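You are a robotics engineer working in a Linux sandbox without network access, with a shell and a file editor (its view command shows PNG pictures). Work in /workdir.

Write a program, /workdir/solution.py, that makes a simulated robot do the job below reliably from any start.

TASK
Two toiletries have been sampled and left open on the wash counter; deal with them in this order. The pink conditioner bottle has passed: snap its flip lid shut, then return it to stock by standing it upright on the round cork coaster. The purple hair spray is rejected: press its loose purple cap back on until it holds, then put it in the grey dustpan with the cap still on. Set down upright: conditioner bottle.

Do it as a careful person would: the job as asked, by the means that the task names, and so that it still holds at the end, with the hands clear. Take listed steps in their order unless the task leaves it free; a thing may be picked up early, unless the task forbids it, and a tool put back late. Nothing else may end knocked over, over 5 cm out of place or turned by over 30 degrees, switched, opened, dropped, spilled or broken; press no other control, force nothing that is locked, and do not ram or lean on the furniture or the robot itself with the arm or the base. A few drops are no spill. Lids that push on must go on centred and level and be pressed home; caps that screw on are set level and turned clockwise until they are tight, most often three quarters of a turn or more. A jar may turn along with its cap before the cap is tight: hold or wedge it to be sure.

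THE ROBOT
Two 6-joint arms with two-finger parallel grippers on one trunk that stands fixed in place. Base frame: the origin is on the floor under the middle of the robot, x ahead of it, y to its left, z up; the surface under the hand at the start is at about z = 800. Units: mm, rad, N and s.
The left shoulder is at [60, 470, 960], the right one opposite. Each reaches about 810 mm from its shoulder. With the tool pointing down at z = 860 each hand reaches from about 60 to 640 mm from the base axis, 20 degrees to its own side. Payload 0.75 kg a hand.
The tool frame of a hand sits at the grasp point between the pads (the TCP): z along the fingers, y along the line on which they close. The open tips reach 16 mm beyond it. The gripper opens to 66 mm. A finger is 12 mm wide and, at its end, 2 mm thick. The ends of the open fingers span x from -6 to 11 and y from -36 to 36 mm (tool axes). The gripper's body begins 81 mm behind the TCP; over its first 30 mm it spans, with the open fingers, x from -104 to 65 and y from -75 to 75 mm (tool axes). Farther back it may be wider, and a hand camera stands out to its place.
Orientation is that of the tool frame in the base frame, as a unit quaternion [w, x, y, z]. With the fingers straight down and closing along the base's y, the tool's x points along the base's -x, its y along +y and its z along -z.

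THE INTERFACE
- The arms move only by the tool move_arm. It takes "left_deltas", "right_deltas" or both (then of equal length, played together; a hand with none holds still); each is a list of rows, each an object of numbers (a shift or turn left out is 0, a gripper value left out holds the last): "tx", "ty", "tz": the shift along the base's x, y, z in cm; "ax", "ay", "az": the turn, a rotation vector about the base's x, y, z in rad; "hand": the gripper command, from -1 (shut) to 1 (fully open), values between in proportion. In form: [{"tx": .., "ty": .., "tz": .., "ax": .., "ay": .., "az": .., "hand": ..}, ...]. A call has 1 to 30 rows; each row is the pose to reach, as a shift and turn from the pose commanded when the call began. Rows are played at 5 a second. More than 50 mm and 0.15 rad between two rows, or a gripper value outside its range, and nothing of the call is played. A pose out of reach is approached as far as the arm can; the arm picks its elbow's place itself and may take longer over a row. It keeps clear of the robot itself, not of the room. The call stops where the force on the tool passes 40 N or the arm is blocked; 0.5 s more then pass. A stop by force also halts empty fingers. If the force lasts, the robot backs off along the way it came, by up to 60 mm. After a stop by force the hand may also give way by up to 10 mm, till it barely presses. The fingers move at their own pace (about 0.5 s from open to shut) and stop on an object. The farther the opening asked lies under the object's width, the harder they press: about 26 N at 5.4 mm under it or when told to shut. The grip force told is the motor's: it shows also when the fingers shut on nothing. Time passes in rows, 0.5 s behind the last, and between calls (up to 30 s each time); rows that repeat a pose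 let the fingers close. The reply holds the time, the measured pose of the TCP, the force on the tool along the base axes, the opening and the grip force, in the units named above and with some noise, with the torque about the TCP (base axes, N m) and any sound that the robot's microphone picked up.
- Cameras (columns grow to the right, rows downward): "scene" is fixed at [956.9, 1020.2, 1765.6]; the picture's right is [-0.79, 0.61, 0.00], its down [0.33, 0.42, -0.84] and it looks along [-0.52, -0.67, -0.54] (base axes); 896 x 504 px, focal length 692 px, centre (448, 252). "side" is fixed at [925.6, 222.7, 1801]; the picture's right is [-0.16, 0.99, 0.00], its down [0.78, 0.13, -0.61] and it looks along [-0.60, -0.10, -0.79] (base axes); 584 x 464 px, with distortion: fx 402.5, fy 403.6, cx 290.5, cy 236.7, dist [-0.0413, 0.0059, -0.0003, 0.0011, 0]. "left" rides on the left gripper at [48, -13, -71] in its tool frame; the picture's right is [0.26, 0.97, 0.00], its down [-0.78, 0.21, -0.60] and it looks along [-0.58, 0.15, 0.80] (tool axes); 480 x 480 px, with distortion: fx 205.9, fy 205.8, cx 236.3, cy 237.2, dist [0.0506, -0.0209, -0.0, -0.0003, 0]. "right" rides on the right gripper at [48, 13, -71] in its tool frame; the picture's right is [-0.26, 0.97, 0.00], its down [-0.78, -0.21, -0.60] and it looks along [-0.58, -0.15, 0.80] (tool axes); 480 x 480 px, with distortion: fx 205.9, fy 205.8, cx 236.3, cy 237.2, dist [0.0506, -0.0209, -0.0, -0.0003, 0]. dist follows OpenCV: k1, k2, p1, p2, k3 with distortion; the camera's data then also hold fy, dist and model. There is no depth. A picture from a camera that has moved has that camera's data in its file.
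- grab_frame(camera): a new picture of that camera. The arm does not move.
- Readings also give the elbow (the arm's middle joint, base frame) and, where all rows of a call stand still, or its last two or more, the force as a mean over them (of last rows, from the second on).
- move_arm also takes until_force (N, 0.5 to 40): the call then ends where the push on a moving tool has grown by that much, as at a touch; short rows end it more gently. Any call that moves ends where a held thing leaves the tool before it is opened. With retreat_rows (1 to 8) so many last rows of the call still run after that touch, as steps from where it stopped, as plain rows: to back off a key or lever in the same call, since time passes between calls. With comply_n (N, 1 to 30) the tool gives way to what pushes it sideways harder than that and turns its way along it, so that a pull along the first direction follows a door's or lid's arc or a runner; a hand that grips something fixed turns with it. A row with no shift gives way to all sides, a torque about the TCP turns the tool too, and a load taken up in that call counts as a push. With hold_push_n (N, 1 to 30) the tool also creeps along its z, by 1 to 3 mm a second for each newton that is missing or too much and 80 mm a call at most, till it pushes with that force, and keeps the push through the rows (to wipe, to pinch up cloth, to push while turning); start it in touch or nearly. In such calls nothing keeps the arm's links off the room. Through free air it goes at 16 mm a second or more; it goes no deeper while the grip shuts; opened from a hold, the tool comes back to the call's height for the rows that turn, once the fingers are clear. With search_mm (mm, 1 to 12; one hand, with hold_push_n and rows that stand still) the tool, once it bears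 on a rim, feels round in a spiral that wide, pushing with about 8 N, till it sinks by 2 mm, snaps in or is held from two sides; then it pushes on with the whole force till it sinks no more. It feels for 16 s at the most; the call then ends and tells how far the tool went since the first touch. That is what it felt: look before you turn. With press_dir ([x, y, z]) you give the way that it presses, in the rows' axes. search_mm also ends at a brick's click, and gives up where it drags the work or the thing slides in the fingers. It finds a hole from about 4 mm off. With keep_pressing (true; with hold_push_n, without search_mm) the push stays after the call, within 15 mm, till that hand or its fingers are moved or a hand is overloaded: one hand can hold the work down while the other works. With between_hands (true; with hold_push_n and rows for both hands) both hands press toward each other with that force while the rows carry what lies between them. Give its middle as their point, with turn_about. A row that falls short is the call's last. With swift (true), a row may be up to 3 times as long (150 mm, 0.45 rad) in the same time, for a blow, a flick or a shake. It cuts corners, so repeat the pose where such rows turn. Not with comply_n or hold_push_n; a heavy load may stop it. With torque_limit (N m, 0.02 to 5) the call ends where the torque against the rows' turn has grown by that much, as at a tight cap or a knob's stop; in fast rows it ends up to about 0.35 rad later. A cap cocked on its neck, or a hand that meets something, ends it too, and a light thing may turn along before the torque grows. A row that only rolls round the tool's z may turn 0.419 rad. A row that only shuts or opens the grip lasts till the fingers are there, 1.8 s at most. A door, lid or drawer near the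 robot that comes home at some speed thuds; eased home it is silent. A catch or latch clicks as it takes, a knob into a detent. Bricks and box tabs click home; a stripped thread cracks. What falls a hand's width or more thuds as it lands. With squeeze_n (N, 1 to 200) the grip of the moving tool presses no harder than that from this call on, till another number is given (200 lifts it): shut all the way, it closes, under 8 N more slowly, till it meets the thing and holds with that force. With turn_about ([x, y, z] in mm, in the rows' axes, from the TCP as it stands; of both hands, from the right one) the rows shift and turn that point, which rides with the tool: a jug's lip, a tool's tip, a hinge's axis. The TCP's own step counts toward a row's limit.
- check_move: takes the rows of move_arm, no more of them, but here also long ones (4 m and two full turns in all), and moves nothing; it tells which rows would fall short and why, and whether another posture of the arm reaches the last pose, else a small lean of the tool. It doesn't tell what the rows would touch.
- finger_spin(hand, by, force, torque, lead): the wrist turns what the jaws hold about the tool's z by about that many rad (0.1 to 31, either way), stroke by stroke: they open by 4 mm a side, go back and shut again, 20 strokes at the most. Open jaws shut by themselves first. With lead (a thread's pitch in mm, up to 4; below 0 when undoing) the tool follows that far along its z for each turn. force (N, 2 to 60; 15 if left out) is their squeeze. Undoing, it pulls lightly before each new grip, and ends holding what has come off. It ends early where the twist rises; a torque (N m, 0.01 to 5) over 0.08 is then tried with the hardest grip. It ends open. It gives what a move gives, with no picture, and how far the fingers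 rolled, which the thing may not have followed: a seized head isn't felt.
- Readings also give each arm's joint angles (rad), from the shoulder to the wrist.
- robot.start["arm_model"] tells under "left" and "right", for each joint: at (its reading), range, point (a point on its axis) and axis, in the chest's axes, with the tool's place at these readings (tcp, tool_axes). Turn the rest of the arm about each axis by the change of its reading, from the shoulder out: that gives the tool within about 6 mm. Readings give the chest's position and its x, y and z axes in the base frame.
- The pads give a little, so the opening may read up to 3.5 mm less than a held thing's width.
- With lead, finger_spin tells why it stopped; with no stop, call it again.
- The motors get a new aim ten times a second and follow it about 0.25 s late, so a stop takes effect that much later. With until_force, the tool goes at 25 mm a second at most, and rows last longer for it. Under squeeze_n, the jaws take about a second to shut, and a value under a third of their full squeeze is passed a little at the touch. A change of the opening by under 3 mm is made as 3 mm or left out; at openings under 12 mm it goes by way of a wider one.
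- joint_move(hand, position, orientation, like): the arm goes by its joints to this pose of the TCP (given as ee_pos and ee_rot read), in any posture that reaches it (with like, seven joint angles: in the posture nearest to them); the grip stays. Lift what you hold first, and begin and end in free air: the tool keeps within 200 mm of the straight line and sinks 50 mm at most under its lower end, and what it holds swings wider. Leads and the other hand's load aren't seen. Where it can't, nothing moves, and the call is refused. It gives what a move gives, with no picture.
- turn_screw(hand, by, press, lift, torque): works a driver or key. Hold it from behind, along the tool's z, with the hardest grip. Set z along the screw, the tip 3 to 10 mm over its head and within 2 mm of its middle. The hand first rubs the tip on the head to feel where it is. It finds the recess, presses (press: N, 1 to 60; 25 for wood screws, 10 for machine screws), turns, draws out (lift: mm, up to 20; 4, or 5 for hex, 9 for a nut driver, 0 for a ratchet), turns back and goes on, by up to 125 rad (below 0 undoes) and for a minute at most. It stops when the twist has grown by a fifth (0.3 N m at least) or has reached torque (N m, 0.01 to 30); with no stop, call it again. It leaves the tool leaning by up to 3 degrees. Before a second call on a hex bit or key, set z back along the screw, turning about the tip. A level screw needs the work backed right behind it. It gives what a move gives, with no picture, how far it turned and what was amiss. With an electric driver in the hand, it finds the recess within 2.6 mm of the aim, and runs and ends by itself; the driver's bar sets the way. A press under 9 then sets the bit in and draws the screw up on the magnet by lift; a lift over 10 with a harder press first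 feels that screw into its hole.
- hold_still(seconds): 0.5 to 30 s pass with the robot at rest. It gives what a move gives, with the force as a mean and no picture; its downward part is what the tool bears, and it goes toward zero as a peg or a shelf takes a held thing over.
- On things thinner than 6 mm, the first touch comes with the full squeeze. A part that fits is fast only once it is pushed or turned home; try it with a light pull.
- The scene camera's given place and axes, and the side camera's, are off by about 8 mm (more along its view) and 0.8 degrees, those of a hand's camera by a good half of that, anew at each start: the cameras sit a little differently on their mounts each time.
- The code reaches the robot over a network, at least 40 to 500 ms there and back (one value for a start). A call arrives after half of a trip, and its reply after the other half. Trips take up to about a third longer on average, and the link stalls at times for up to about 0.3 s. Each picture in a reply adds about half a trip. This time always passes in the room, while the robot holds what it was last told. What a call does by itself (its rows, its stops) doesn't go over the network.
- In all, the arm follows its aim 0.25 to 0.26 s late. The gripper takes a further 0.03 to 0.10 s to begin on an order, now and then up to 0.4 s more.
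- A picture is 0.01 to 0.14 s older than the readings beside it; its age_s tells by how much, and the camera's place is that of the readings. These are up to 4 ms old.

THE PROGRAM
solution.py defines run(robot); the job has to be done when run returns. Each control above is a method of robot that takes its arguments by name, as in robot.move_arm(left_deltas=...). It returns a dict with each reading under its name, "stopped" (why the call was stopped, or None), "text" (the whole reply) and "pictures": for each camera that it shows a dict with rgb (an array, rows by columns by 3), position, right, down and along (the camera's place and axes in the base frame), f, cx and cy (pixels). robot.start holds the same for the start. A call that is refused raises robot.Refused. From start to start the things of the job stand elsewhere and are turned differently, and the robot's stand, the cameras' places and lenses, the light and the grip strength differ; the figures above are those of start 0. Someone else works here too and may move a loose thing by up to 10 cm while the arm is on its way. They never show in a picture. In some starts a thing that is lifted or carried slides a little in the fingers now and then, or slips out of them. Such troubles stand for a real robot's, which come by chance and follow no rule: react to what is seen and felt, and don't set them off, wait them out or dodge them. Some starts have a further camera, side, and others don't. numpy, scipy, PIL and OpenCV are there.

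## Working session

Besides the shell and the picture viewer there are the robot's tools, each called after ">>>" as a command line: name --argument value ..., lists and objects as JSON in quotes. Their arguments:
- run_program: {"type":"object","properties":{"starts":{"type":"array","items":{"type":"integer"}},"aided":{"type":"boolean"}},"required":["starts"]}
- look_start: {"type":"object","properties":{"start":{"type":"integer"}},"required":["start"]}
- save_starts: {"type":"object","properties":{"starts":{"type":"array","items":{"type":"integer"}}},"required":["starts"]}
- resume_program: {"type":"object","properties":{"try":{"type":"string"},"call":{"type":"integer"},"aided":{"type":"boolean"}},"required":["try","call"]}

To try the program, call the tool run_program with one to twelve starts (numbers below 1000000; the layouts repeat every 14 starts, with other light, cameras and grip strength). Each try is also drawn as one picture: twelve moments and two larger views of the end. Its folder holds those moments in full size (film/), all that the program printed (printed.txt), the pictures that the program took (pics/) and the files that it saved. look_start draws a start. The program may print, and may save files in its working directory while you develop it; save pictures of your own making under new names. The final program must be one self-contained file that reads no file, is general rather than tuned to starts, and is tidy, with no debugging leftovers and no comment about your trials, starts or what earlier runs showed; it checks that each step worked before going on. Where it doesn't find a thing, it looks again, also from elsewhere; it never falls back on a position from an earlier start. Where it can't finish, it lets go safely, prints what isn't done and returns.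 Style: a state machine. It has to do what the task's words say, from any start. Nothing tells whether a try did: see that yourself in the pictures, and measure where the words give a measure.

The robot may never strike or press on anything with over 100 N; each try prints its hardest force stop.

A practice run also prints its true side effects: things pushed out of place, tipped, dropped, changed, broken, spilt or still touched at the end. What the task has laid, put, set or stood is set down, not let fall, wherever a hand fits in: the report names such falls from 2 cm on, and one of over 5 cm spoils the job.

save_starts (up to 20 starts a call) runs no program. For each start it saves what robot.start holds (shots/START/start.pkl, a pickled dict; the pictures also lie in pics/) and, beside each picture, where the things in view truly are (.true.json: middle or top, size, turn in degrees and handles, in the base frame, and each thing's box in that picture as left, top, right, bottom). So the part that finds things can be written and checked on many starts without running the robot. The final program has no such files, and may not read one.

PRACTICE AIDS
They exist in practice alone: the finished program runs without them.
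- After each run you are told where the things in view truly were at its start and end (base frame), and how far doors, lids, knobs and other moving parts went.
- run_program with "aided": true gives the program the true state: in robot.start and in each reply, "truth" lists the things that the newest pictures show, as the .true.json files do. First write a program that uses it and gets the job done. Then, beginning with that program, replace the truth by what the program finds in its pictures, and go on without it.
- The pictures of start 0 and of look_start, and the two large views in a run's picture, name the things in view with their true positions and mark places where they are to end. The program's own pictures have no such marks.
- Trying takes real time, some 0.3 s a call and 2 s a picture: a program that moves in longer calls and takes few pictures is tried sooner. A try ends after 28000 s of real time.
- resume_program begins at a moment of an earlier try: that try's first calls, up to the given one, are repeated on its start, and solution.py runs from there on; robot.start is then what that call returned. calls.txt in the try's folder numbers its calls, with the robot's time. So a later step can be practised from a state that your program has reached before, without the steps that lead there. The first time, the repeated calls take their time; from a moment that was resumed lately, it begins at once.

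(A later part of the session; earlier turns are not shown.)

```bash
cd /workdir && ls -la . dev runs && cat dev/p1_vision.py
```

```text
.:
total 32
drwxr-xr-x  7 agent agent 4096 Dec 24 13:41 .
drwxr-xr-x 22 root  root  4096 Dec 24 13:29 ..
drwxr-xr-x  3 agent agent 4096 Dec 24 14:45 dev
drwxr-xr-x  2 agent agent 4096 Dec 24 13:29 pics
drwxr-xr-x 13 agent agent 4096 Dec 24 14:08 runs
drwxr-xr-x 62 agent agent 4096 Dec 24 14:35 shots
-rw-r--r--  1 agent agent 1008 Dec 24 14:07 solution.py
drwxr-xr-x  3 agent agent 4096 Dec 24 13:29 start0

dev:
total 9948
drwxr-xr-x 3 agent agent    4096 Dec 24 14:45 .
drwxr-xr-x 7 agent agent    4096 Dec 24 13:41 ..
drwxr-xr-x 2 agent agent    4096 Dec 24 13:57 __pycache__
-rw-r--r-- 1 agent agent    1017 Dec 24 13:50 a1.py
-rw-r--r-- 1 agent agent    1553 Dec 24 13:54 a2.py
-rw-r--r-- 1 agent agent    1567 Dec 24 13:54 a3.py
-rw-r--r-- 1 agent agent    2400 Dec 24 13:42 bot.py
-rw-r--r-- 1 agent agent     573 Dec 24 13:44 cam.py
-rw-r--r-- 1 agent agent    1153 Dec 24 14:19 data.py
-rw-r--r-- 1 agent agent     876 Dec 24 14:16 f1.py
-rw-r--r-- 1 agent agent    1029 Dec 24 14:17 f2.py
-rw-r--r-- 1 agent agent    2150 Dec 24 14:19 f3.py
-rw-r--r-- 1 agent agent    2846 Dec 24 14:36 f4.py
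-rw-r--r-- 1 agent agent    1346 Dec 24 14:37 g1.py
-rw-r--r-- 1 agent agent     866 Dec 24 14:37 g2.py
-rw-r--r-- 1 agent agent    5031 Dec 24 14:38 g3.py
-rw-r--r-- 1 agent agent     541 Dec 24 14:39 g4.py
-rw-r--r-- 1 agent agent    1142 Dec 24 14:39 g5.py
-rw-r--r-- 1 agent agent    2530 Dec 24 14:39 g6.py
-rw-r--r-- 1 agent agent    1639 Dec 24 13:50 kin.py
-rw-r--r-- 1 agent agent 2386327 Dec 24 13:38 m0.png
-rw-r--r-- 1 agent agent 1152377 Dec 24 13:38 m1.png
-rw-r--r-- 1 agent agent 3480339 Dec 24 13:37 m2.png
-rw-r--r-- 1 agent agent    4641 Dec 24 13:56 motion.py
-rw-r--r-- 1 agent agent   18530 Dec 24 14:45 p1_vision.py
-rw-r--r-- 1 agent agent  870516 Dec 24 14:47 s.png
-rw-r--r-- 1 agent agent 1308386 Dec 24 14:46 s1.png
-rw-r--r-- 1 agent agent  839465 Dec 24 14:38 s2.png
-rw-r--r-- 1 agent agent     785 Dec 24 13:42 sheet.py
-rw-r--r-- 1 agent agent    2398 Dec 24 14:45 t1.py
-rw-r--r-- 1 agent agent     680 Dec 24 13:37 truth.py
-rw-r--r-- 1 agent agent     641 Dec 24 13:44 v1.py
-rw-r--r-- 1 agent agent    5314 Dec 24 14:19 vis.py

runs:
total 52
drwxr-xr-x 13 agent agent 4096 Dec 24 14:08 .
drwxr-xr-x  7 agent agent 4096 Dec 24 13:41 ..
drwxr-xr-x  4 agent agent 4096 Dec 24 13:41 002_start0
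drwxr-xr-x  4 agent agent 4096 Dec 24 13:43 003_start0
drwxr-xr-x  4 agent agent 4096 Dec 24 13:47 004_start0
drwxr-xr-x  4 agent agent 4096 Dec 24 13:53 005_start0
drwxr-xr-x  4 agent agent 4096 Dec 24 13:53 005_start3
drwxr-xr-x  4 agent agent 4096 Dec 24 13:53 005_start5
drwxr-xr-x  4 agent agent 4096 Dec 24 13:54 005_start8
drwxr-xr-x  4 agent agent 4096 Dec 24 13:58 006_start0
drwxr-xr-x  4 agent agent 4096 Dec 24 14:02 007_start0
drwxr-xr-x  4 agent agent 4096 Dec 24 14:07 008_start0
drwxr-xr-x  4 agent agent 4096 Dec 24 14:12 009_start0
"""Shut the conditioner and stand it on the coaster; cap the hair spray and put it in the dustpan.

Things are found by their colours and then measured by fitting their outlines to the pictures.
Lengths are in mm and angles in rad, in the robot's base frame.
"""
from dataclasses import dataclass, replace

import cv2
import numpy as np
from scipy.spatial.transform import Rotation

COUNTER = 800.0
WORK_AREA = ((200, 720), (-620, 520))
UP = np.array([0.0, 0.0, 1.0])
DEG = np.pi / 180


# ---------------------------------------------------------------- geometry

def unit(v):
    return np.asarray(v, float) / np.linalg.norm(v)


def heading(yaw):
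    return np.array([np.cos(yaw), np.sin(yaw), 0.0])


def bearing(v):
    return np.arctan2(v[1], v[0])


def apart(a, b):
    """Distance between two points, seen from above."""
    return np.hypot(a[0] - b[0], a[1] - b[1])


def turn(vector):
    return cv2.Rodrigues(np.asarray(vector, float))[0]


def rotvec(matrix):
    return Rotation.from_matrix(matrix).as_rotvec()


def tool(yaw, pitch):
    """Orientation of a hand that points along yaw, raised by pitch from straight down."""
    return Rotation.from_euler("ZY", [yaw, np.pi - pitch]).as_matrix()


def ramp(x, low, high):
    return np.clip((x - low) / (high - low), 0, 1)


def grid(*axes):
    return np.stack(np.meshgrid(*axes, indexing="ij"), -1).reshape(-1, len(axes)).astype(float)


# ---------------------------------------------------------------- shapes
# A shape is a list of convex parts, each an array of points, standing on z = 0.

def rings(*levels):
    """Convex part through the rings (z, radius) or (z, half depth, half width, squareness)."""
    angle = np.linspace(0, 2 * np.pi, 40, endpoint=False)
    circle = np.c_[np.cos(angle), np.sin(angle)]
    points = []
    for z, *size in levels:
        depth, width, power = size if len(size) == 3 else (size[0], size[0], 2)
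        ring = np.sign(circle) * np.abs(circle) ** (2 / power) * [depth, width]
        points.append(np.c_[ring, np.full(len(ring), z)])
    return np.concatenate(points)


def finger(opening, side, whole=False):
    """One finger in the tool frame: its tapering end, or all of it."""
    points = [grid([-1.9, 7.8], [0, 2], [16.5]), grid([-16.8, 16.4], [4, 19.5], [-25])]
    if whole:
        points.append(grid([-20, 24], [2, 45], [-55]))
    return (np.concatenate(points) + [0, opening / 2, 0]) * [1, side, 1]


@dataclass(frozen=True, eq=False)
class Kind:
    """What a thing looks like. Each probe is (weight, colour, points that should show it)."""
    name: str
    parts: list
    colour: str
    probes: list
    radius: float
    height: float
    round: bool = True
    layered: bool = False


HINGE = np.array([21.0, 0.0, 196.0])
FLIP_LID = rings((194.3, 20.4), (203.4, 20.4), (204.8, 19.2)) - HINGE
LID_MIDDLE = 3.6
CAP_SEAT = 122.5

BOTTLE = Kind(
    "conditioner bottle",
    [rings((0, 19.7, 34.6, 2.5), (6, 22.2, 38, 2.5), (137, 22.2, 38, 2.5), (147, 20.7, 36.8, 2.5),
           (157, 17.4, 30.4, 2.4)),
     rings((157, 17.4, 30.4, 2.4), (168, 19.6, 21.7, 2.2), (180, 16.8)),
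     rings((179.3, 20.4), (194.9, 20.4)),
     rings((194, 4.5), (200.2, 4.5))],
    "pink",
    [(0.8, "pink", grid([12], [-11, 0, 11], [135, 150, 165, 178, 190])),
     (0.2, "pink", grid([20], [-11, 0, 11], [6])),
     (-0.5, "pink", grid([0], [-50, 50], [20, 70, 120, 150, 175])),
     (-0.3, "pink", grid([50], [-12, 12], [-4]))],
    radius=38, height=237, round=False)

CAP = Kind(
    "purple cap",
    [rings((0, 22.8), (39, 23), (41.1, 22.2), (43, 20))],
    "purple",
    [(1.0, "purple", np.r_[grid([18], [-13, 0, 13], [7, 21, 35]), grid([-12, 5], [-11, 11], [43])]),
     (-0.4, "purple", grid([0], [-33, 33], [10, 35])),
     (-0.7, "solid", np.r_[grid([36], [-12, 12], [-4]), grid([-32], [-12, 12], [51])])],
    radius=24, height=43)

CAN_BODY = rings((3, 22.6), (119, 22.6))
CAN_FRONT = grid([16], [-14, 0, 14], [10, 30, 50, 70, 90, 110])
CAN_PROBES = [(0.35, "solid", CAN_FRONT),
              (-1.0, "pink", CAN_FRONT),
              (0.35, "purplish", grid([19], [-12, 0, 12], [114])),
              (0.2, "purplish", grid([19], [-12, 0, 12], [8])),
              (-0.45, "solid", grid([0], [-33, 33], [25, 55, 85, 115])),
              (-0.15, "purple", grid([36], [-12, 12], [-4]))]

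CAN = Kind(
    "hair spray",
    [CAN_BODY, rings((119, 22.6), (122, 22.2), (131, 19.4), (138.5, 16.1), (142, 16.1)),
     rings((146, 6.8), (154, 6.8))],
    None,
    CAN_PROBES + [(0.2, "solid", grid([14], [-9, 0, 9], [130])),
                  (-0.6, "purple", grid([-4, 6], [-7, 7], [140, 152]))],
    radius=24, height=154, layered=True)

CAPPED_CAN = Kind(
    "capped hair spray",
    [np.r_[CAN_BODY, CAP.parts[0] + CAP_SEAT * UP]],
    None,
    CAN_PROBES + [(0.5, "purple", grid([18], [-12, 0, 12], [132, 145, 158])),
                  (-0.3, "purple", grid([-32], [-12, 12], [174]))],
    radius=24, height=166)

COASTER = Kind(
    "coaster",
    [rings((0, 50), (6, 50))],
    "cork",
    [(1.0, "cork", rings((6, 41))[::2]), (-1.0, "cork", rings((3, 61))[::2])],
    radius=50, height=6)

PAN_LIP, PAN_BACK, PAN_END, PAN_HALF_WIDTH = -133.5, 84.0, 208.0, 121.0
DUSTPAN = Kind(
    "dustpan",
    [np.r_[grid([PAN_LIP], [-122, 122], [0, 2]), grid([PAN_BACK], [-119, 119], [0, 48]),
           grid([35], [-120, 120], [48])],
     np.r_[grid([80], [-9.5, 9.5], [40, 50]), grid([198], [-9.5, 9.5], [47, 57]),
           grid([PAN_END], [-4, 4], [53])]],
    "solid",
    [(0.6, "grey", grid([-70, -35, 0, 30], [-80, -40, 0, 40, 80], [5])),
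     (0.4, "dark", grid([-122, -103], [-100, -50, 0, 50, 100], [3])),
     (-0.4, "solid", np.r_[grid([-152], [-100, -50, 0, 50, 100], [0]), grid([-115], [-140, 140], [0])])],
    radius=120, height=64, round=False)


@dataclass
class Thing:
    """A thing as last seen: the middle of its foot, its yaw and the angle of its flip lid."""
    kind: Kind
    foot: np.ndarray
    yaw: float = 0.0
    lid: float = 0.0
    lean: np.ndarray = None
    quality: float = 0.0

    def point(self, local):
        return self.foot + np.asarray(local, float) @ turn(self.yaw * UP).T

    def local(self, point):
        return (point - self.foot) @ turn(self.yaw * UP)


# ---------------------------------------------------------------- pictures

def lookup(image, pixels):
    """Values of an image at any array of pixel positions; zero outside it."""
    flat = pixels.reshape(len(pixels), -1, 2).astype(np.float32)
    blocks = [cv2.remap(image, flat[i:i + 30000], None, cv2.INTER_LINEAR) for i in range(0, len(flat), 30000)]
    return np.concatenate(blocks).reshape(pixels.shape[:-1] + image.shape[2:])


class View:
    """A picture freed of distortion, with maps of the colours that matter.

    For a hand's camera, arm supplies the true place of the camera on the hand, the fingers that
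    hide part of the picture, and the lean by which the hand differs from its readings.
    """

    def __init__(self, picture, arm=None):
        self.focal = np.array([picture["f"], picture.get("fy", picture["f"])])
        self.centre = np.array([picture["cx"], picture["cy"]])
        self.axes = np.array([picture["right"], picture["down"], picture["along"]], float)
        self.origin = np.array(picture["position"], float)
        rgb = np.asarray(picture["rgb"])[..., :3].astype(np.float32)
        free = np.ones(rgb.shape[:2], np.float32)
        if picture.get("dist") is not None:
            lens = np.r_[np.c_[np.diag(self.focal), self.centre], [[0, 0, 1]]]
            rgb, free = (cv2.undistort(a, lens, np.array(picture["dist"], float)) for a in (rgb, free))
        self.rgb = cv2.GaussianBlur(rgb, (0, 0), 0.7)
        self.free = (free > 0.99).astype(np.float32)
        self.arm, self.pivot, self.lean = arm, self.origin, np.zeros(2)
        if arm and arm.mount is not None:
            self.pivot, self.lean = arm.pos, arm.lean
            self.origin = self.origin + arm.read_rot @ arm.mount
            for side in (1, -1):
                corners = self.project(arm.pos + finger(arm.opening, side, whole=True) @ arm.read_rot.T)
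                cv2.fillConvexPoly(self.free, cv2.convexHull(np.int32(corners)), 0)
        self.colours = self.classify()

    def project(self, points):
        seen = (points - self.origin) @ self.axes.T
        return seen[..., :2] / np.maximum(seen[..., 2:], 8.0) * self.focal + self.centre

    def tilted(self, points, lean):
        """Where points appear to lie for a hand that leans by so much more than it reads."""
        return self.pivot + (points - self.pivot) @ turn([lean[0], lean[1], 0])

    def classify(self):
        """Colour maps from 0 to 1, judged against the bare counter so that the light cancels."""
        log = np.log(self.rgb + 4)
        tone = np.dstack([log[..., 0] - log[..., 1], log[..., 2] - log[..., 1], log[..., 1]])
        pixels = self.project(grid(np.arange(240, 620, 8), np.arange(-500, 400, 8), [COUNTER]))
        samples = lookup(tone, pixels)[lookup(self.free, pixels) > 0.99]
        samples = samples[np.abs(samples[:, 0] + 0.27 * samples[:, 1]) < 0.22]
        if len(samples) < 200:
            samples = tone[::8, ::8].reshape(-1, 3)
        counter = np.median(samples[samples[:, 2] >= np.percentile(samples[:, 2], 70)], axis=0)
        red, blue, light = np.moveaxis(tone - counter, 2, 0)
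        tint = red + 0.27 * blue
        plain = ramp(tint, 0.12, 0.06)
        maps = {
            "pink": ramp(tint, 0.2, 0.35) * ramp(red - 0.8 * blue, 0, 0.1) * ramp(blue, -0.1, 0.05),
            "purple": ramp(tint, 0.07, 0.2) * ramp(blue - red, -0.03, 0.08),
            "cork": ramp(tint, 0.06, 0.12) * ramp(blue, -0.06, -0.15) * ramp(light, -1.0, -0.75),
            "grey": plain * ramp(light, -0.9, -0.7) * ramp(light, -0.1, -0.25) * ramp(blue, 0.0, 0.08),
            "dark": plain * ramp(light, -0.6, -0.85) * ramp(light, -1.9, -1.6),
            "solid": 1 - plain * ramp(light, -0.4, -0.17),
        }
        maps["purplish"] = cv2.dilate(ramp(tint, 0.05, 0.13) * ramp(blue - red, -0.05, 0.05), np.ones((3, 3)))
        return {name: (value * self.free).astype(np.float32) for name, value in maps.items()}


class Outline:
    """Points along the visible outline of a shape, with the picture's edges across them."""

    def __init__(self, view, parts, layered=False, skip=None):
        points = np.concatenate(parts)
        pixels = view.project(points).astype(np.float32)
        starts = np.cumsum([0] + [len(part) for part in parts])
        hulls = [i + cv2.convexHull(pixels[i:j], returnPoints=False)[:, 0] for i, j in zip(starts, starts[1:])]
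        a, b = np.concatenate(hulls), np.concatenate([np.roll(hull, -1) for hull in hulls])
        step = pixels[b] - pixels[a]
        length = np.linalg.norm(step, axis=1) + 1e-6
        normal = step[:, ::-1] * [1, -1] / length[:, None]
        length = np.minimum(length, 600)
        ends = np.cumsum(length)
        marks = np.arange(0, ends[-1], 2.0)
        edge = np.searchsorted(ends, marks)
        share = ((ends[edge] - marks) / length[edge])[:, None]
        at = pixels[b[edge]] - share * step[edge]

        firsts = np.cumsum([0] + [len(hull) for hull in hulls[:-1]])
        beyond = (at + 0.7 * normal[edge]) @ normal.T - (pixels[a] * normal).sum(1)
        clear = np.maximum.reduceat(beyond, firsts, axis=1) > 0
        if layered:
            clear[:, 0] = True
        keep = clear.all(1)
        if skip is not None:
            keep &= ~skip(skip.points[a[edge]] * share + skip.points[b[edge]] * (1 - share))
        for offset in (3, -3):
            keep &= lookup(view.free, at + offset * normal[edge]) > 0.99
        keep = np.flatnonzero(keep)
        keep = keep[::1 + len(keep) // 240]
        self.view, self.at, self.share = view, at[keep], share[keep]
        self.a, self.b, self.normal = a[edge[keep]], b[edge[keep]], normal[edge[keep]]

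    def blend(self, values):
        """Values given at the shape's points, carried over to the points of the outline."""
        return values[self.a] * self.share + values[self.b] * (1 - self.share)

    def offsets(self, parts):
        """How far outward, in pixels, the outline's points lie when the shape has moved."""
        return ((self.blend(self.view.project(np.concatenate(parts))) - self.at) * self.normal).sum(1)

    def edges(self, reach, cue):
        """Place and strength of the edges within reach; cue marks what the inside looks like."""
        steps = np.arange(-reach - 3, reach + 4)
        pixels = self.at[:, None] + steps[:, None] * self.normal[:, None]
        along = 1.5 * self.normal[:, None, ::-1] * [1, -1]
        rgb = sum(lookup(self.view.rgb, pixels + k * along) for k in (-1, 0, 1)) / 3
        change = np.linalg.norm(rgb[:, 2:] - rgb[:, :-2], axis=2)
        before, here, after = change[:, 1:-3], change[:, 2:-2], change[:, 3:-1]
        contrast = here / (rgb[:, 3:-3].mean(2) + 25)
        strength = contrast ** 2 / (contrast ** 2 + 0.12 ** 2) * ((here > before) & (here >= after))
        free = lookup(self.view.free, pixels)
        strength *= free[:, :-6] * free[:, 6:]
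        if cue is not None:
            inside = lookup(cue, pixels)
            strength *= np.clip(0.2 + 1.5 * (inside[:, :-6] - inside[:, 6:]), 0.1, 1)
        peak = 0.5 * (before - after) / np.minimum(before - 2 * here + after, -1e-6)
        return steps[3:-3] + np.clip(peak, -0.5, 0.5), strength


def fit(view, shape, guess, spread, reach, cue=None, layered=False, usable=None):
    """Adjust the parameters of shape(), known to within spread, until its outline lies on edges.

    Returns them with the share of the outline that found an edge.
    """
    guess, spread = np.array(guess, float), np.array(spread, float)
    free = np.flatnonzero(spread)
    x = guess.copy()
    for blurs in ((reach / 3, reach / 4, reach / 6), (reach / 6, 3, 2.5), (2, 1.5, 1.2), (1.2, 1, 1)):
        outline = Outline(view, shape(x), layered)
        view.last = outline
        if len(outline.at) < 16:
            return x, 0.0
        where, strength = outline.edges(int(3 * blurs[0] + 3), cue)
        use = np.ones(len(where)) if usable is None else usable(outline)
        slope = np.column_stack([100 * outline.offsets(shape(x + np.eye(len(x))[k] * spread / 100)) for k in free])
        strain, move = (x - guess)[free] / spread[free], np.zeros(len(free))
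        for blur in np.maximum(np.repeat(blurs, 3), 1):
            miss = where - (slope @ move)[:, None]
            pull = strength * np.exp(-0.5 * (miss / blur) ** 2)
            found = use * pull.sum(1) / (pull.sum(1) + 0.15)
            weighted = slope.T * found * 0.3 / blur ** 2
            miss = (pull * miss).sum(1) / (pull.sum(1) + 1e-9)
            move += np.linalg.solve(weighted @ slope + np.eye(len(free)), weighted @ miss - strain - move)
        x[free] += move * spread[free]
    return x, found.sum() / max(use.sum(), 16)


def colour_score(view, kind, feet, yaws, lean):
    """How well the colours agree with a thing at each of these places, and the share in view."""
    if kind is not DUSTPAN:
        yaws = np.arctan2(view.origin[1] - feet[:, 1], view.origin[0] - feet[:, 0])
    cos, sin = np.cos(yaws)[:, None], np.sin(yaws)[:, None]
    score, shown = np.zeros(len(feet)), np.zeros(len(feet))
    for weight, colour, points in kind.probes:
        x, y, z = points.T
        spots = feet[:, None] + np.dstack([x * cos - y * sin, x * sin + y * cos, z + 0 * cos])
        pixels = view.project(view.tilted(spots, lean))
        score += weight * lookup(view.colours[colour], pixels).mean(1)
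        if weight > 0:
            shown += weight * lookup(view.free, pixels).mean(1)
    total = sum(weight for weight, _, _ in kind.probes if weight > 0)
    return score / total, shown / total


def measure(view, thing, slack=10.0, lean_slack=2 * DEG, yaw_slack=8 * DEG, lid_slack=8 * DEG):
    """The thing with its outline fitted to the view, starting from where it is thought to be."""
    kind = thing.kind

    def local_parts(lid):
        return kind.parts + ([FLIP_LID @ turn([0, lid, 0]).T + HINGE] if kind is BOTTLE else [])

    def shape(x):
        spin = turn(x[5] * UP).T
        return [view.tilted(part @ spin + x[:3], x[3:5]) for part in local_parts(x[6])]

    def off_label(outline):
        height = outline.blend(np.concatenate(local_parts(thing.lid)))[:, 2]
        return ((height < 14) | (height > 112)).astype(float)

    on_hand = view.arm is not None
    lean = view.lean if thing.lean is None else thing.lean
    spread = [slack, slack, 7 * on_hand, lean_slack * on_hand, lean_slack * on_hand,
              yaw_slack * (not kind.round), lid_slack * (kind is BOTTLE)]
    distance = np.linalg.norm(thing.foot + kind.height / 2 * UP - view.origin)
    reach = np.clip(1.5 * slack * view.focal[0] / distance, 9, 36)
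    x, on_edges = fit(view, shape, [*thing.foot, *lean, thing.yaw, thing.lid], spread, reach,
                      view.colours.get(kind.colour), kind.layered, off_label if kind is BOTTLE else None)
    score, shown = colour_score(view, kind, x[None, :3], x[5:6], x[3:5])
    found = Thing(kind, x[:3], x[5], x[6], x[3:5], on_edges)
    found.score, found.shown, found.outline = score[0], shown[0], view.last
    return found


def search(view, kind, near=None, within=160):
    """The best match for a kind of thing standing on the counter, anywhere or near a point."""
    step = 12 if kind is DUSTPAN else 5
    yaws = np.arange(0, 360, 12) * DEG if kind is DUSTPAN else [0]
    places = grid(np.arange(*WORK_AREA[0], step), np.arange(*WORK_AREA[1], step), [COUNTER], yaws)
    if near is not None:
        places = places[apart(places.T, near) < within]
    colour = kind.probes[0][1]
    places = places[lookup(view.free, view.project(places[:, :3] + kind.height / 2 * UP)) > 0] if kind is DUSTPAN else places
    scores = colour_score(view, kind, places[:, :3], places[:, 3], view.lean)[0]
    matches = []
    for _ in range(3):
        best = np.argmax(scores)
        if scores[best] < 0.2:
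            break
        foot, yaw = places[best, :3], places[best, 3]
        scores[apart(places.T, foot) < 25] = 0
        guesses = [(yaw, 0)]
        if kind is BOTTLE:
            guesses = grid(np.arange(0, 360, 30) * DEG, [0, 115 * DEG])
        for yaw, lid in guesses:
            matches.append(measure(view, Thing(kind, foot, yaw, lid), yaw_slack=15 * DEG))
        if kind is BOTTLE: break
    return max(matches, key=lambda m: m.quality * m.score, default=None)
```

```bash
cd /workdir && cat dev/motion.py && cat dev/t1.py && cat dev/data.py && cat solution.py
```

```text
import numpy as np, pickle
from scipy.spatial.transform import Rotation as Rot
np.set_printoptions(precision=1,suppress=True,linewidth=160)
UP=np.array([0.,0,1])
def unit(v): return np.asarray(v,float)/np.linalg.norm(v)
def heading(a): return np.array([np.cos(a),np.sin(a),0])
def turn(v): return Rot.from_rotvec(v).as_matrix()
def rotvec(R): return Rot.from_matrix(R).as_rotvec()
def frame(z,x):
    z=unit(z); x=unit(x-np.dot(x,z)*z); return np.column_stack([x,np.cross(z,x),z])
def tool(yaw,pitch,roll=0):
    return Rot.from_euler('ZYZ',[yaw,180-pitch,roll],degrees=True).as_matrix()
class Link:
    def __init__(s,robot):
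        s.robot=robot; s.r=robot.start; s.log=[('start',{},robot.start,robot.start)]; s.T={}; s.n=0; s.upd(robot.start); s.quiet=False
    def upd(s,r):
        for t in r.get('truth') or []: s.T[t['name']+('_top' if 'top' in t else '')]=t
    def c(s,n): return np.array(s.T[n].get('centre',s.T[n].get('top')))
    def call(s,name,**k):
        r=getattr(s.robot,name)(**k); s.n+=1
        if 'clock' in r: s.r=r
        s.upd(r); s.log.append((name,k,r,s.r))
        if 'clock' in r:
            extra=[l for l in r['text'].split('\n') if not l.startswith(('left_','right_','chest','clock','left joints','right joints'))]
            if extra: print('   TEXT',extra)
        return r
    def pic(s,*cams):
        for c in cams:
            s.call('grab_frame',camera=c); print(s.n,'pic',c)
    def show(s,*names):
        print('      ',*[{k:v for k,v in s.T[n].items() if k in('centre','tilt','yaw','now')} for n in names])
    def save(s): pickle.dump(s.log,open('log.pkl','wb'))
UPPER,BEND,FORE,HAND=305.9,0.196,300.,200.
class Arm:
    def __init__(s,link,side):
        s.link,s.side=link,side
        s.shoulder=np.array([60,470 if side=='left' else -470,960.])
        s.lag=s.band(s.joints(s.pos,s.rot)).mean(0)
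    @property
    def pos(s): return np.array(s.link.r[s.side+'_ee_pos'])
    @property
    def rot(s):
        w,x,y,z=s.link.r[s.side+'_ee_rot']; return Rot.from_quat([x,y,z,w]).as_matrix()
    def joints(s,p,R):
        w=p-HAND*R[:,2]-s.shoulder; d=min(np.linalg.norm(w),UPPER+FORE-.5)
        rise=np.arctan2(np.hypot(w[0],w[1]),w[2])
        return np.array([np.arctan2(w[1],w[0]),rise-np.arccos((UPPER**2+d*d-FORE**2)/(2*UPPER*d)),np.arccos((d*d-UPPER**2-FORE**2)/(2*UPPER*FORE))])
    def band(s,q):
        e,w=np.sin(q[1]),np.sin(q[1]+q[2])
        return np.array([[-3.5,-(17+42*e*(e>0)+15*e*(e<0))*(.4+.6*w),-7-10*w],[3.5,12-5*e,0]])/1000
    def shifted(s,p,R,lag):
        q=s.joints(p,R); out=heading(q[0]); across=np.cross(UP,out)
        elbow=s.shoulder+UPPER*(np.sin(q[1])*out+np.cos(q[1])*UP)
        for centre,axis,a in((elbow,across,lag[2]),(s.shoulder,across,lag[1]),(s.shoulder,UP,lag[0])):
            T=turn(axis*a); p,R=centre+T@(p-centre),T@R
        return p,R
    def follow(s,path,hand=None,**opt):
        p,R=s.pos,s.rot; p0,R0=s.shifted(p,R,s.lag); q0=q=s.joints(p,R); lag=s.lag; rows=[]; run=np.zeros(3); anchor=q
        path=[(p,R)]+list(path); Q=[s.joints(*x) for x in path]
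        way=np.zeros(3)
        for k,(pk,Rk) in enumerate(path):
            step=Q[min(k+1,len(path)-1)]-Q[k]
            run=np.where(step*run<0,step,run+step)
            way=np.where(np.abs(run)>.0015,np.sign(run),way)
            lo,hi=s.band(Q[k]); lag=np.where(way>0,hi,np.where(way<0,lo,np.clip(lag,lo,hi)))
            pc,Rc=s.shifted(pk,Rk,lag)
            rows.append(dict(zip(('tx','ty','tz','ax','ay','az'),map(float,np.r_[(pc-p0)/10,rotvec(Rc@R0.T)]))))
        if hand is not None: rows[0]['hand']=hand
        r=s.link.call('move_arm',**{s.side+'_deltas':rows},**opt)
        q=s.joints(s.pos,s.rot); lo,hi=s.band(q)
        seen=lag+Q[-1]-q
        slid=(np.abs(run)>.004)&(np.abs(q-q0)>.003)
        s.lag=np.clip(np.where(slid,(seen+2*lag)/3,seen),lo-.002,hi+.002)
        if not s.link.quiet: print(s.link.n,s.side,'moved',s.pos-p,'err',s.pos-path[-1][0],np.degrees(rotvec(s.rot@path[-1][1].T)),'F',r[s.side+'_force'],'op',r[s.side+'_opening'],r[s.side+'_gripper_force'],r['stopped'] or '',opt or '')
        return r
    def go(s,p,R=None,step=24,**opt):
        p0,R0=s.pos,s.rot; R=R0 if R is None else R; w=rotvec(R@R0.T); d=p-p0
        n=int(min(29,max(1,np.ceil(np.linalg.norm(d)/step),np.ceil(np.linalg.norm(w)/.09))))
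        return s.follow([(p0+d*t,turn(w*t)@R0) for t in np.arange(1,n+1)/n],**opt)
    def grip(s,mm,rows=4,**opt):
        r=s.link.call('move_arm',**{s.side+'_deltas':[{'hand':float(mm/33-1)}]*rows},**opt)
        print(s.link.n,s.side,'grip',mm,'op',r[s.side+'_opening'],r[s.side+'_gripper_force'],opt or '')
        return r
import sys,time; sys.path.insert(0,'dev')
from p1_vision import *; from data import shot,tcp,show,pickle; from truth import truth; from sheet import sheet
np.set_printoptions(precision=2,suppress=True,linewidth=170)
class FA:
    def __init__(s,r,side):
        s.pos,s.read_rot,s.opening=tcp(r,side); s.lean=np.zeros(2); s.mount=np.zeros(3)
def tru(s):
    T={}
    for k in range(s%14,60,14): T.update(truth(k))
    b=np.array(T['conditioner bottle']['centre'])
    return {BOTTLE:b,CAP:b+[-190,-350,0],CAN:np.array(T['hair spray can']['centre']),COASTER:b+[-180,50,0],DUSTPAN:b+[-110,-140,0]}
if __name__=='__main__':
  kinds=[globals()[k] for k in sys.argv[1].split(',')]; R={k:[] for k in kinds}; bad=[]
  for s in range(int(sys.argv[2]),int(sys.argv[3])):
    d=shot(s); T=tru(s)
    for c in('scene','side','right'):
        v=View(d['pictures'][c],FA(d,c) if c=='right' else None)
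        for k in kinds:
            t0=time.time(); m=search(v,k); dt=time.time()-t0
            if m is None: R[k].append((s,c,-1,0,0,0,dt)); continue
            e=apart(m.foot,T[k]); R[k].append((s,c,e,m.quality,m.score,m.shown,dt,np.degrees(m.yaw),np.degrees(m.lid)))
            wrong=e>60 or (k is BOTTLE and (abs((m.yaw+np.pi)%(2*np.pi)-np.pi)>.3 or m.lid<1.5)) or (k is DUSTPAN and abs(m.yaw-np.pi/2)>.2)
            R[k][-1]+=(wrong,)
            if (wrong and m.quality*m.score>.12) or (not wrong and m.quality*m.score<.25):
                L=m.outline
                if len(L.at):
                    ce=L.at.mean(0); r=max(60,np.ptp(L.at,axis=0).max()*.7); bad.append((show(v,[L],150/r,(ce[0]-r,ce[1]-r,ce[0]+r,ce[1]+r)),'%s %d %s e%.0f q%.2f s%.2f/%.2f'%('BAD' if wrong else 'low',s,c,e,m.quality,m.score,m.shown)))
  for k in kinds:
    ok=[r for r in R[k] if r[2]>=0 and not r[-1]]; no=[r for r in R[k] if r[2]>=0 and r[-1]]
    print(k.name,'ok',len(ok),'wrong',len(no),'none',len(R[k])-len(ok)-len(no),'time',np.mean([r[6] for r in R[k]]))
    print('  ok err/q/score pct',np.percentile([[r[2],r[3],r[4],r[3]*r[4]] for r in ok],[0,5,50,95,100],axis=0).T.tolist().__repr__() if 0 else np.percentile([[r[2],r[3],r[4],r[3]*r[4]] for r in ok],[0,5,50,95,100],axis=0).T.ravel())
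    print('  wrong',[(r[0],r[1],int(r[2]),round(float(r[3]),2),round(float(r[4]),2)) for r in sorted(no,key=lambda r:-r[3]*r[4])[:10]])
  if bad: sheet([b[0] for b in bad[:30]],6,'dev/s.png',[b[1] for b in bad[:30]])
import pickle,glob,json,numpy as np,cv2,sys
from scipy.spatial.transform import Rotation as Rot
np.set_printoptions(precision=2,suppress=True,linewidth=170)
def tcp(r,side):
    w,x,y,z=r[side+'_ee_rot']; return np.array(r[side+'_ee_pos'],float),Rot.from_quat([x,y,z,w]).as_matrix(),r[side+'_opening']
def shot(s): return pickle.load(open(f'/workdir/shots/{s}/start.pkl','rb'))
def logged(run,cam):
    log=pickle.load(open(f'/workdir/runs/{run}/log.pkl','rb')); out=[]; T={}
    for i,e in enumerate(log):
        for t in e[2].get('truth') or []: T[t['name']+('_top' if 'top' in t else '')]=t
        if cam in (e[2].get('pictures') or {}): out.append((i,e[2]['pictures'][cam],e[3],dict(T)))
    return out
def show(view,lines,k=2,box=None,gamma=.7,col=(0,255,0)):
    im=np.uint8(255*(np.clip(view.rgb,0,255)/255.)**gamma)
    x0,y0,x1,y1=box or (0,0,im.shape[1],im.shape[0])
    im=cv2.warpAffine(im,np.array([[k,0,(.5-x0)*k-.5],[0,k,(.5-y0)*k-.5]]),(int((x1-x0)*k),int((y1-y0)*k)),flags=cv2.INTER_CUBIC)
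    for L in lines:
        for p in L.at: cv2.circle(im,tuple(int(v) for v in ((p-[x0,y0]+.5)*k-.5)*16),14,col,-1,cv2.LINE_AA,4)
    return im
import sys; sys.path.insert(0,'/workdir/dev')
from motion import *
def run(robot):
    b=Link(robot)
    try: main(b)
    finally: b.save()
def main(b):
    C,K='lid','hair spray can'
    b.pic('right'); b.quiet=True
    A=Arm(b,'right'); R=A.rot
    for off,tilt in(((4,0),0),((0,4),0),((-6,0),0),((0,-6),0),((8,0),0),((0,8),0),((0,3),6)):
        can=b.c(K); Rt=turn([np.radians(tilt),0,0])@R
        for i in range(3): A.go(A.pos+np.r_[can[:2]+off,982]-b.c(C),Rt)
        print('OFF',off,tilt); b.show(C,K); p=A.pos
        for dz in (10,18,24,30,36):
            r=A.go(p-[0,0,dz],Rt,step=4); b.show(C,K)
            if A.pos[2]>p[2]-dz+4: print('blocked',r['right_force']); break
        if tilt: break
        A.go(p,Rt,step=6)
    for f in (6,10,14,18):
        r=b.call('move_arm',right_deltas=[{}]*10,hold_push_n=f,press_dir=[0,0,-1]); print(b.n,f,A.pos,r['right_force'],r['stopped']); b.show(C,K)
        if 'snap' in r['text']: break
    b.pic('right')
    A.grip(66); b.show(C,K); b.pic('right')
```

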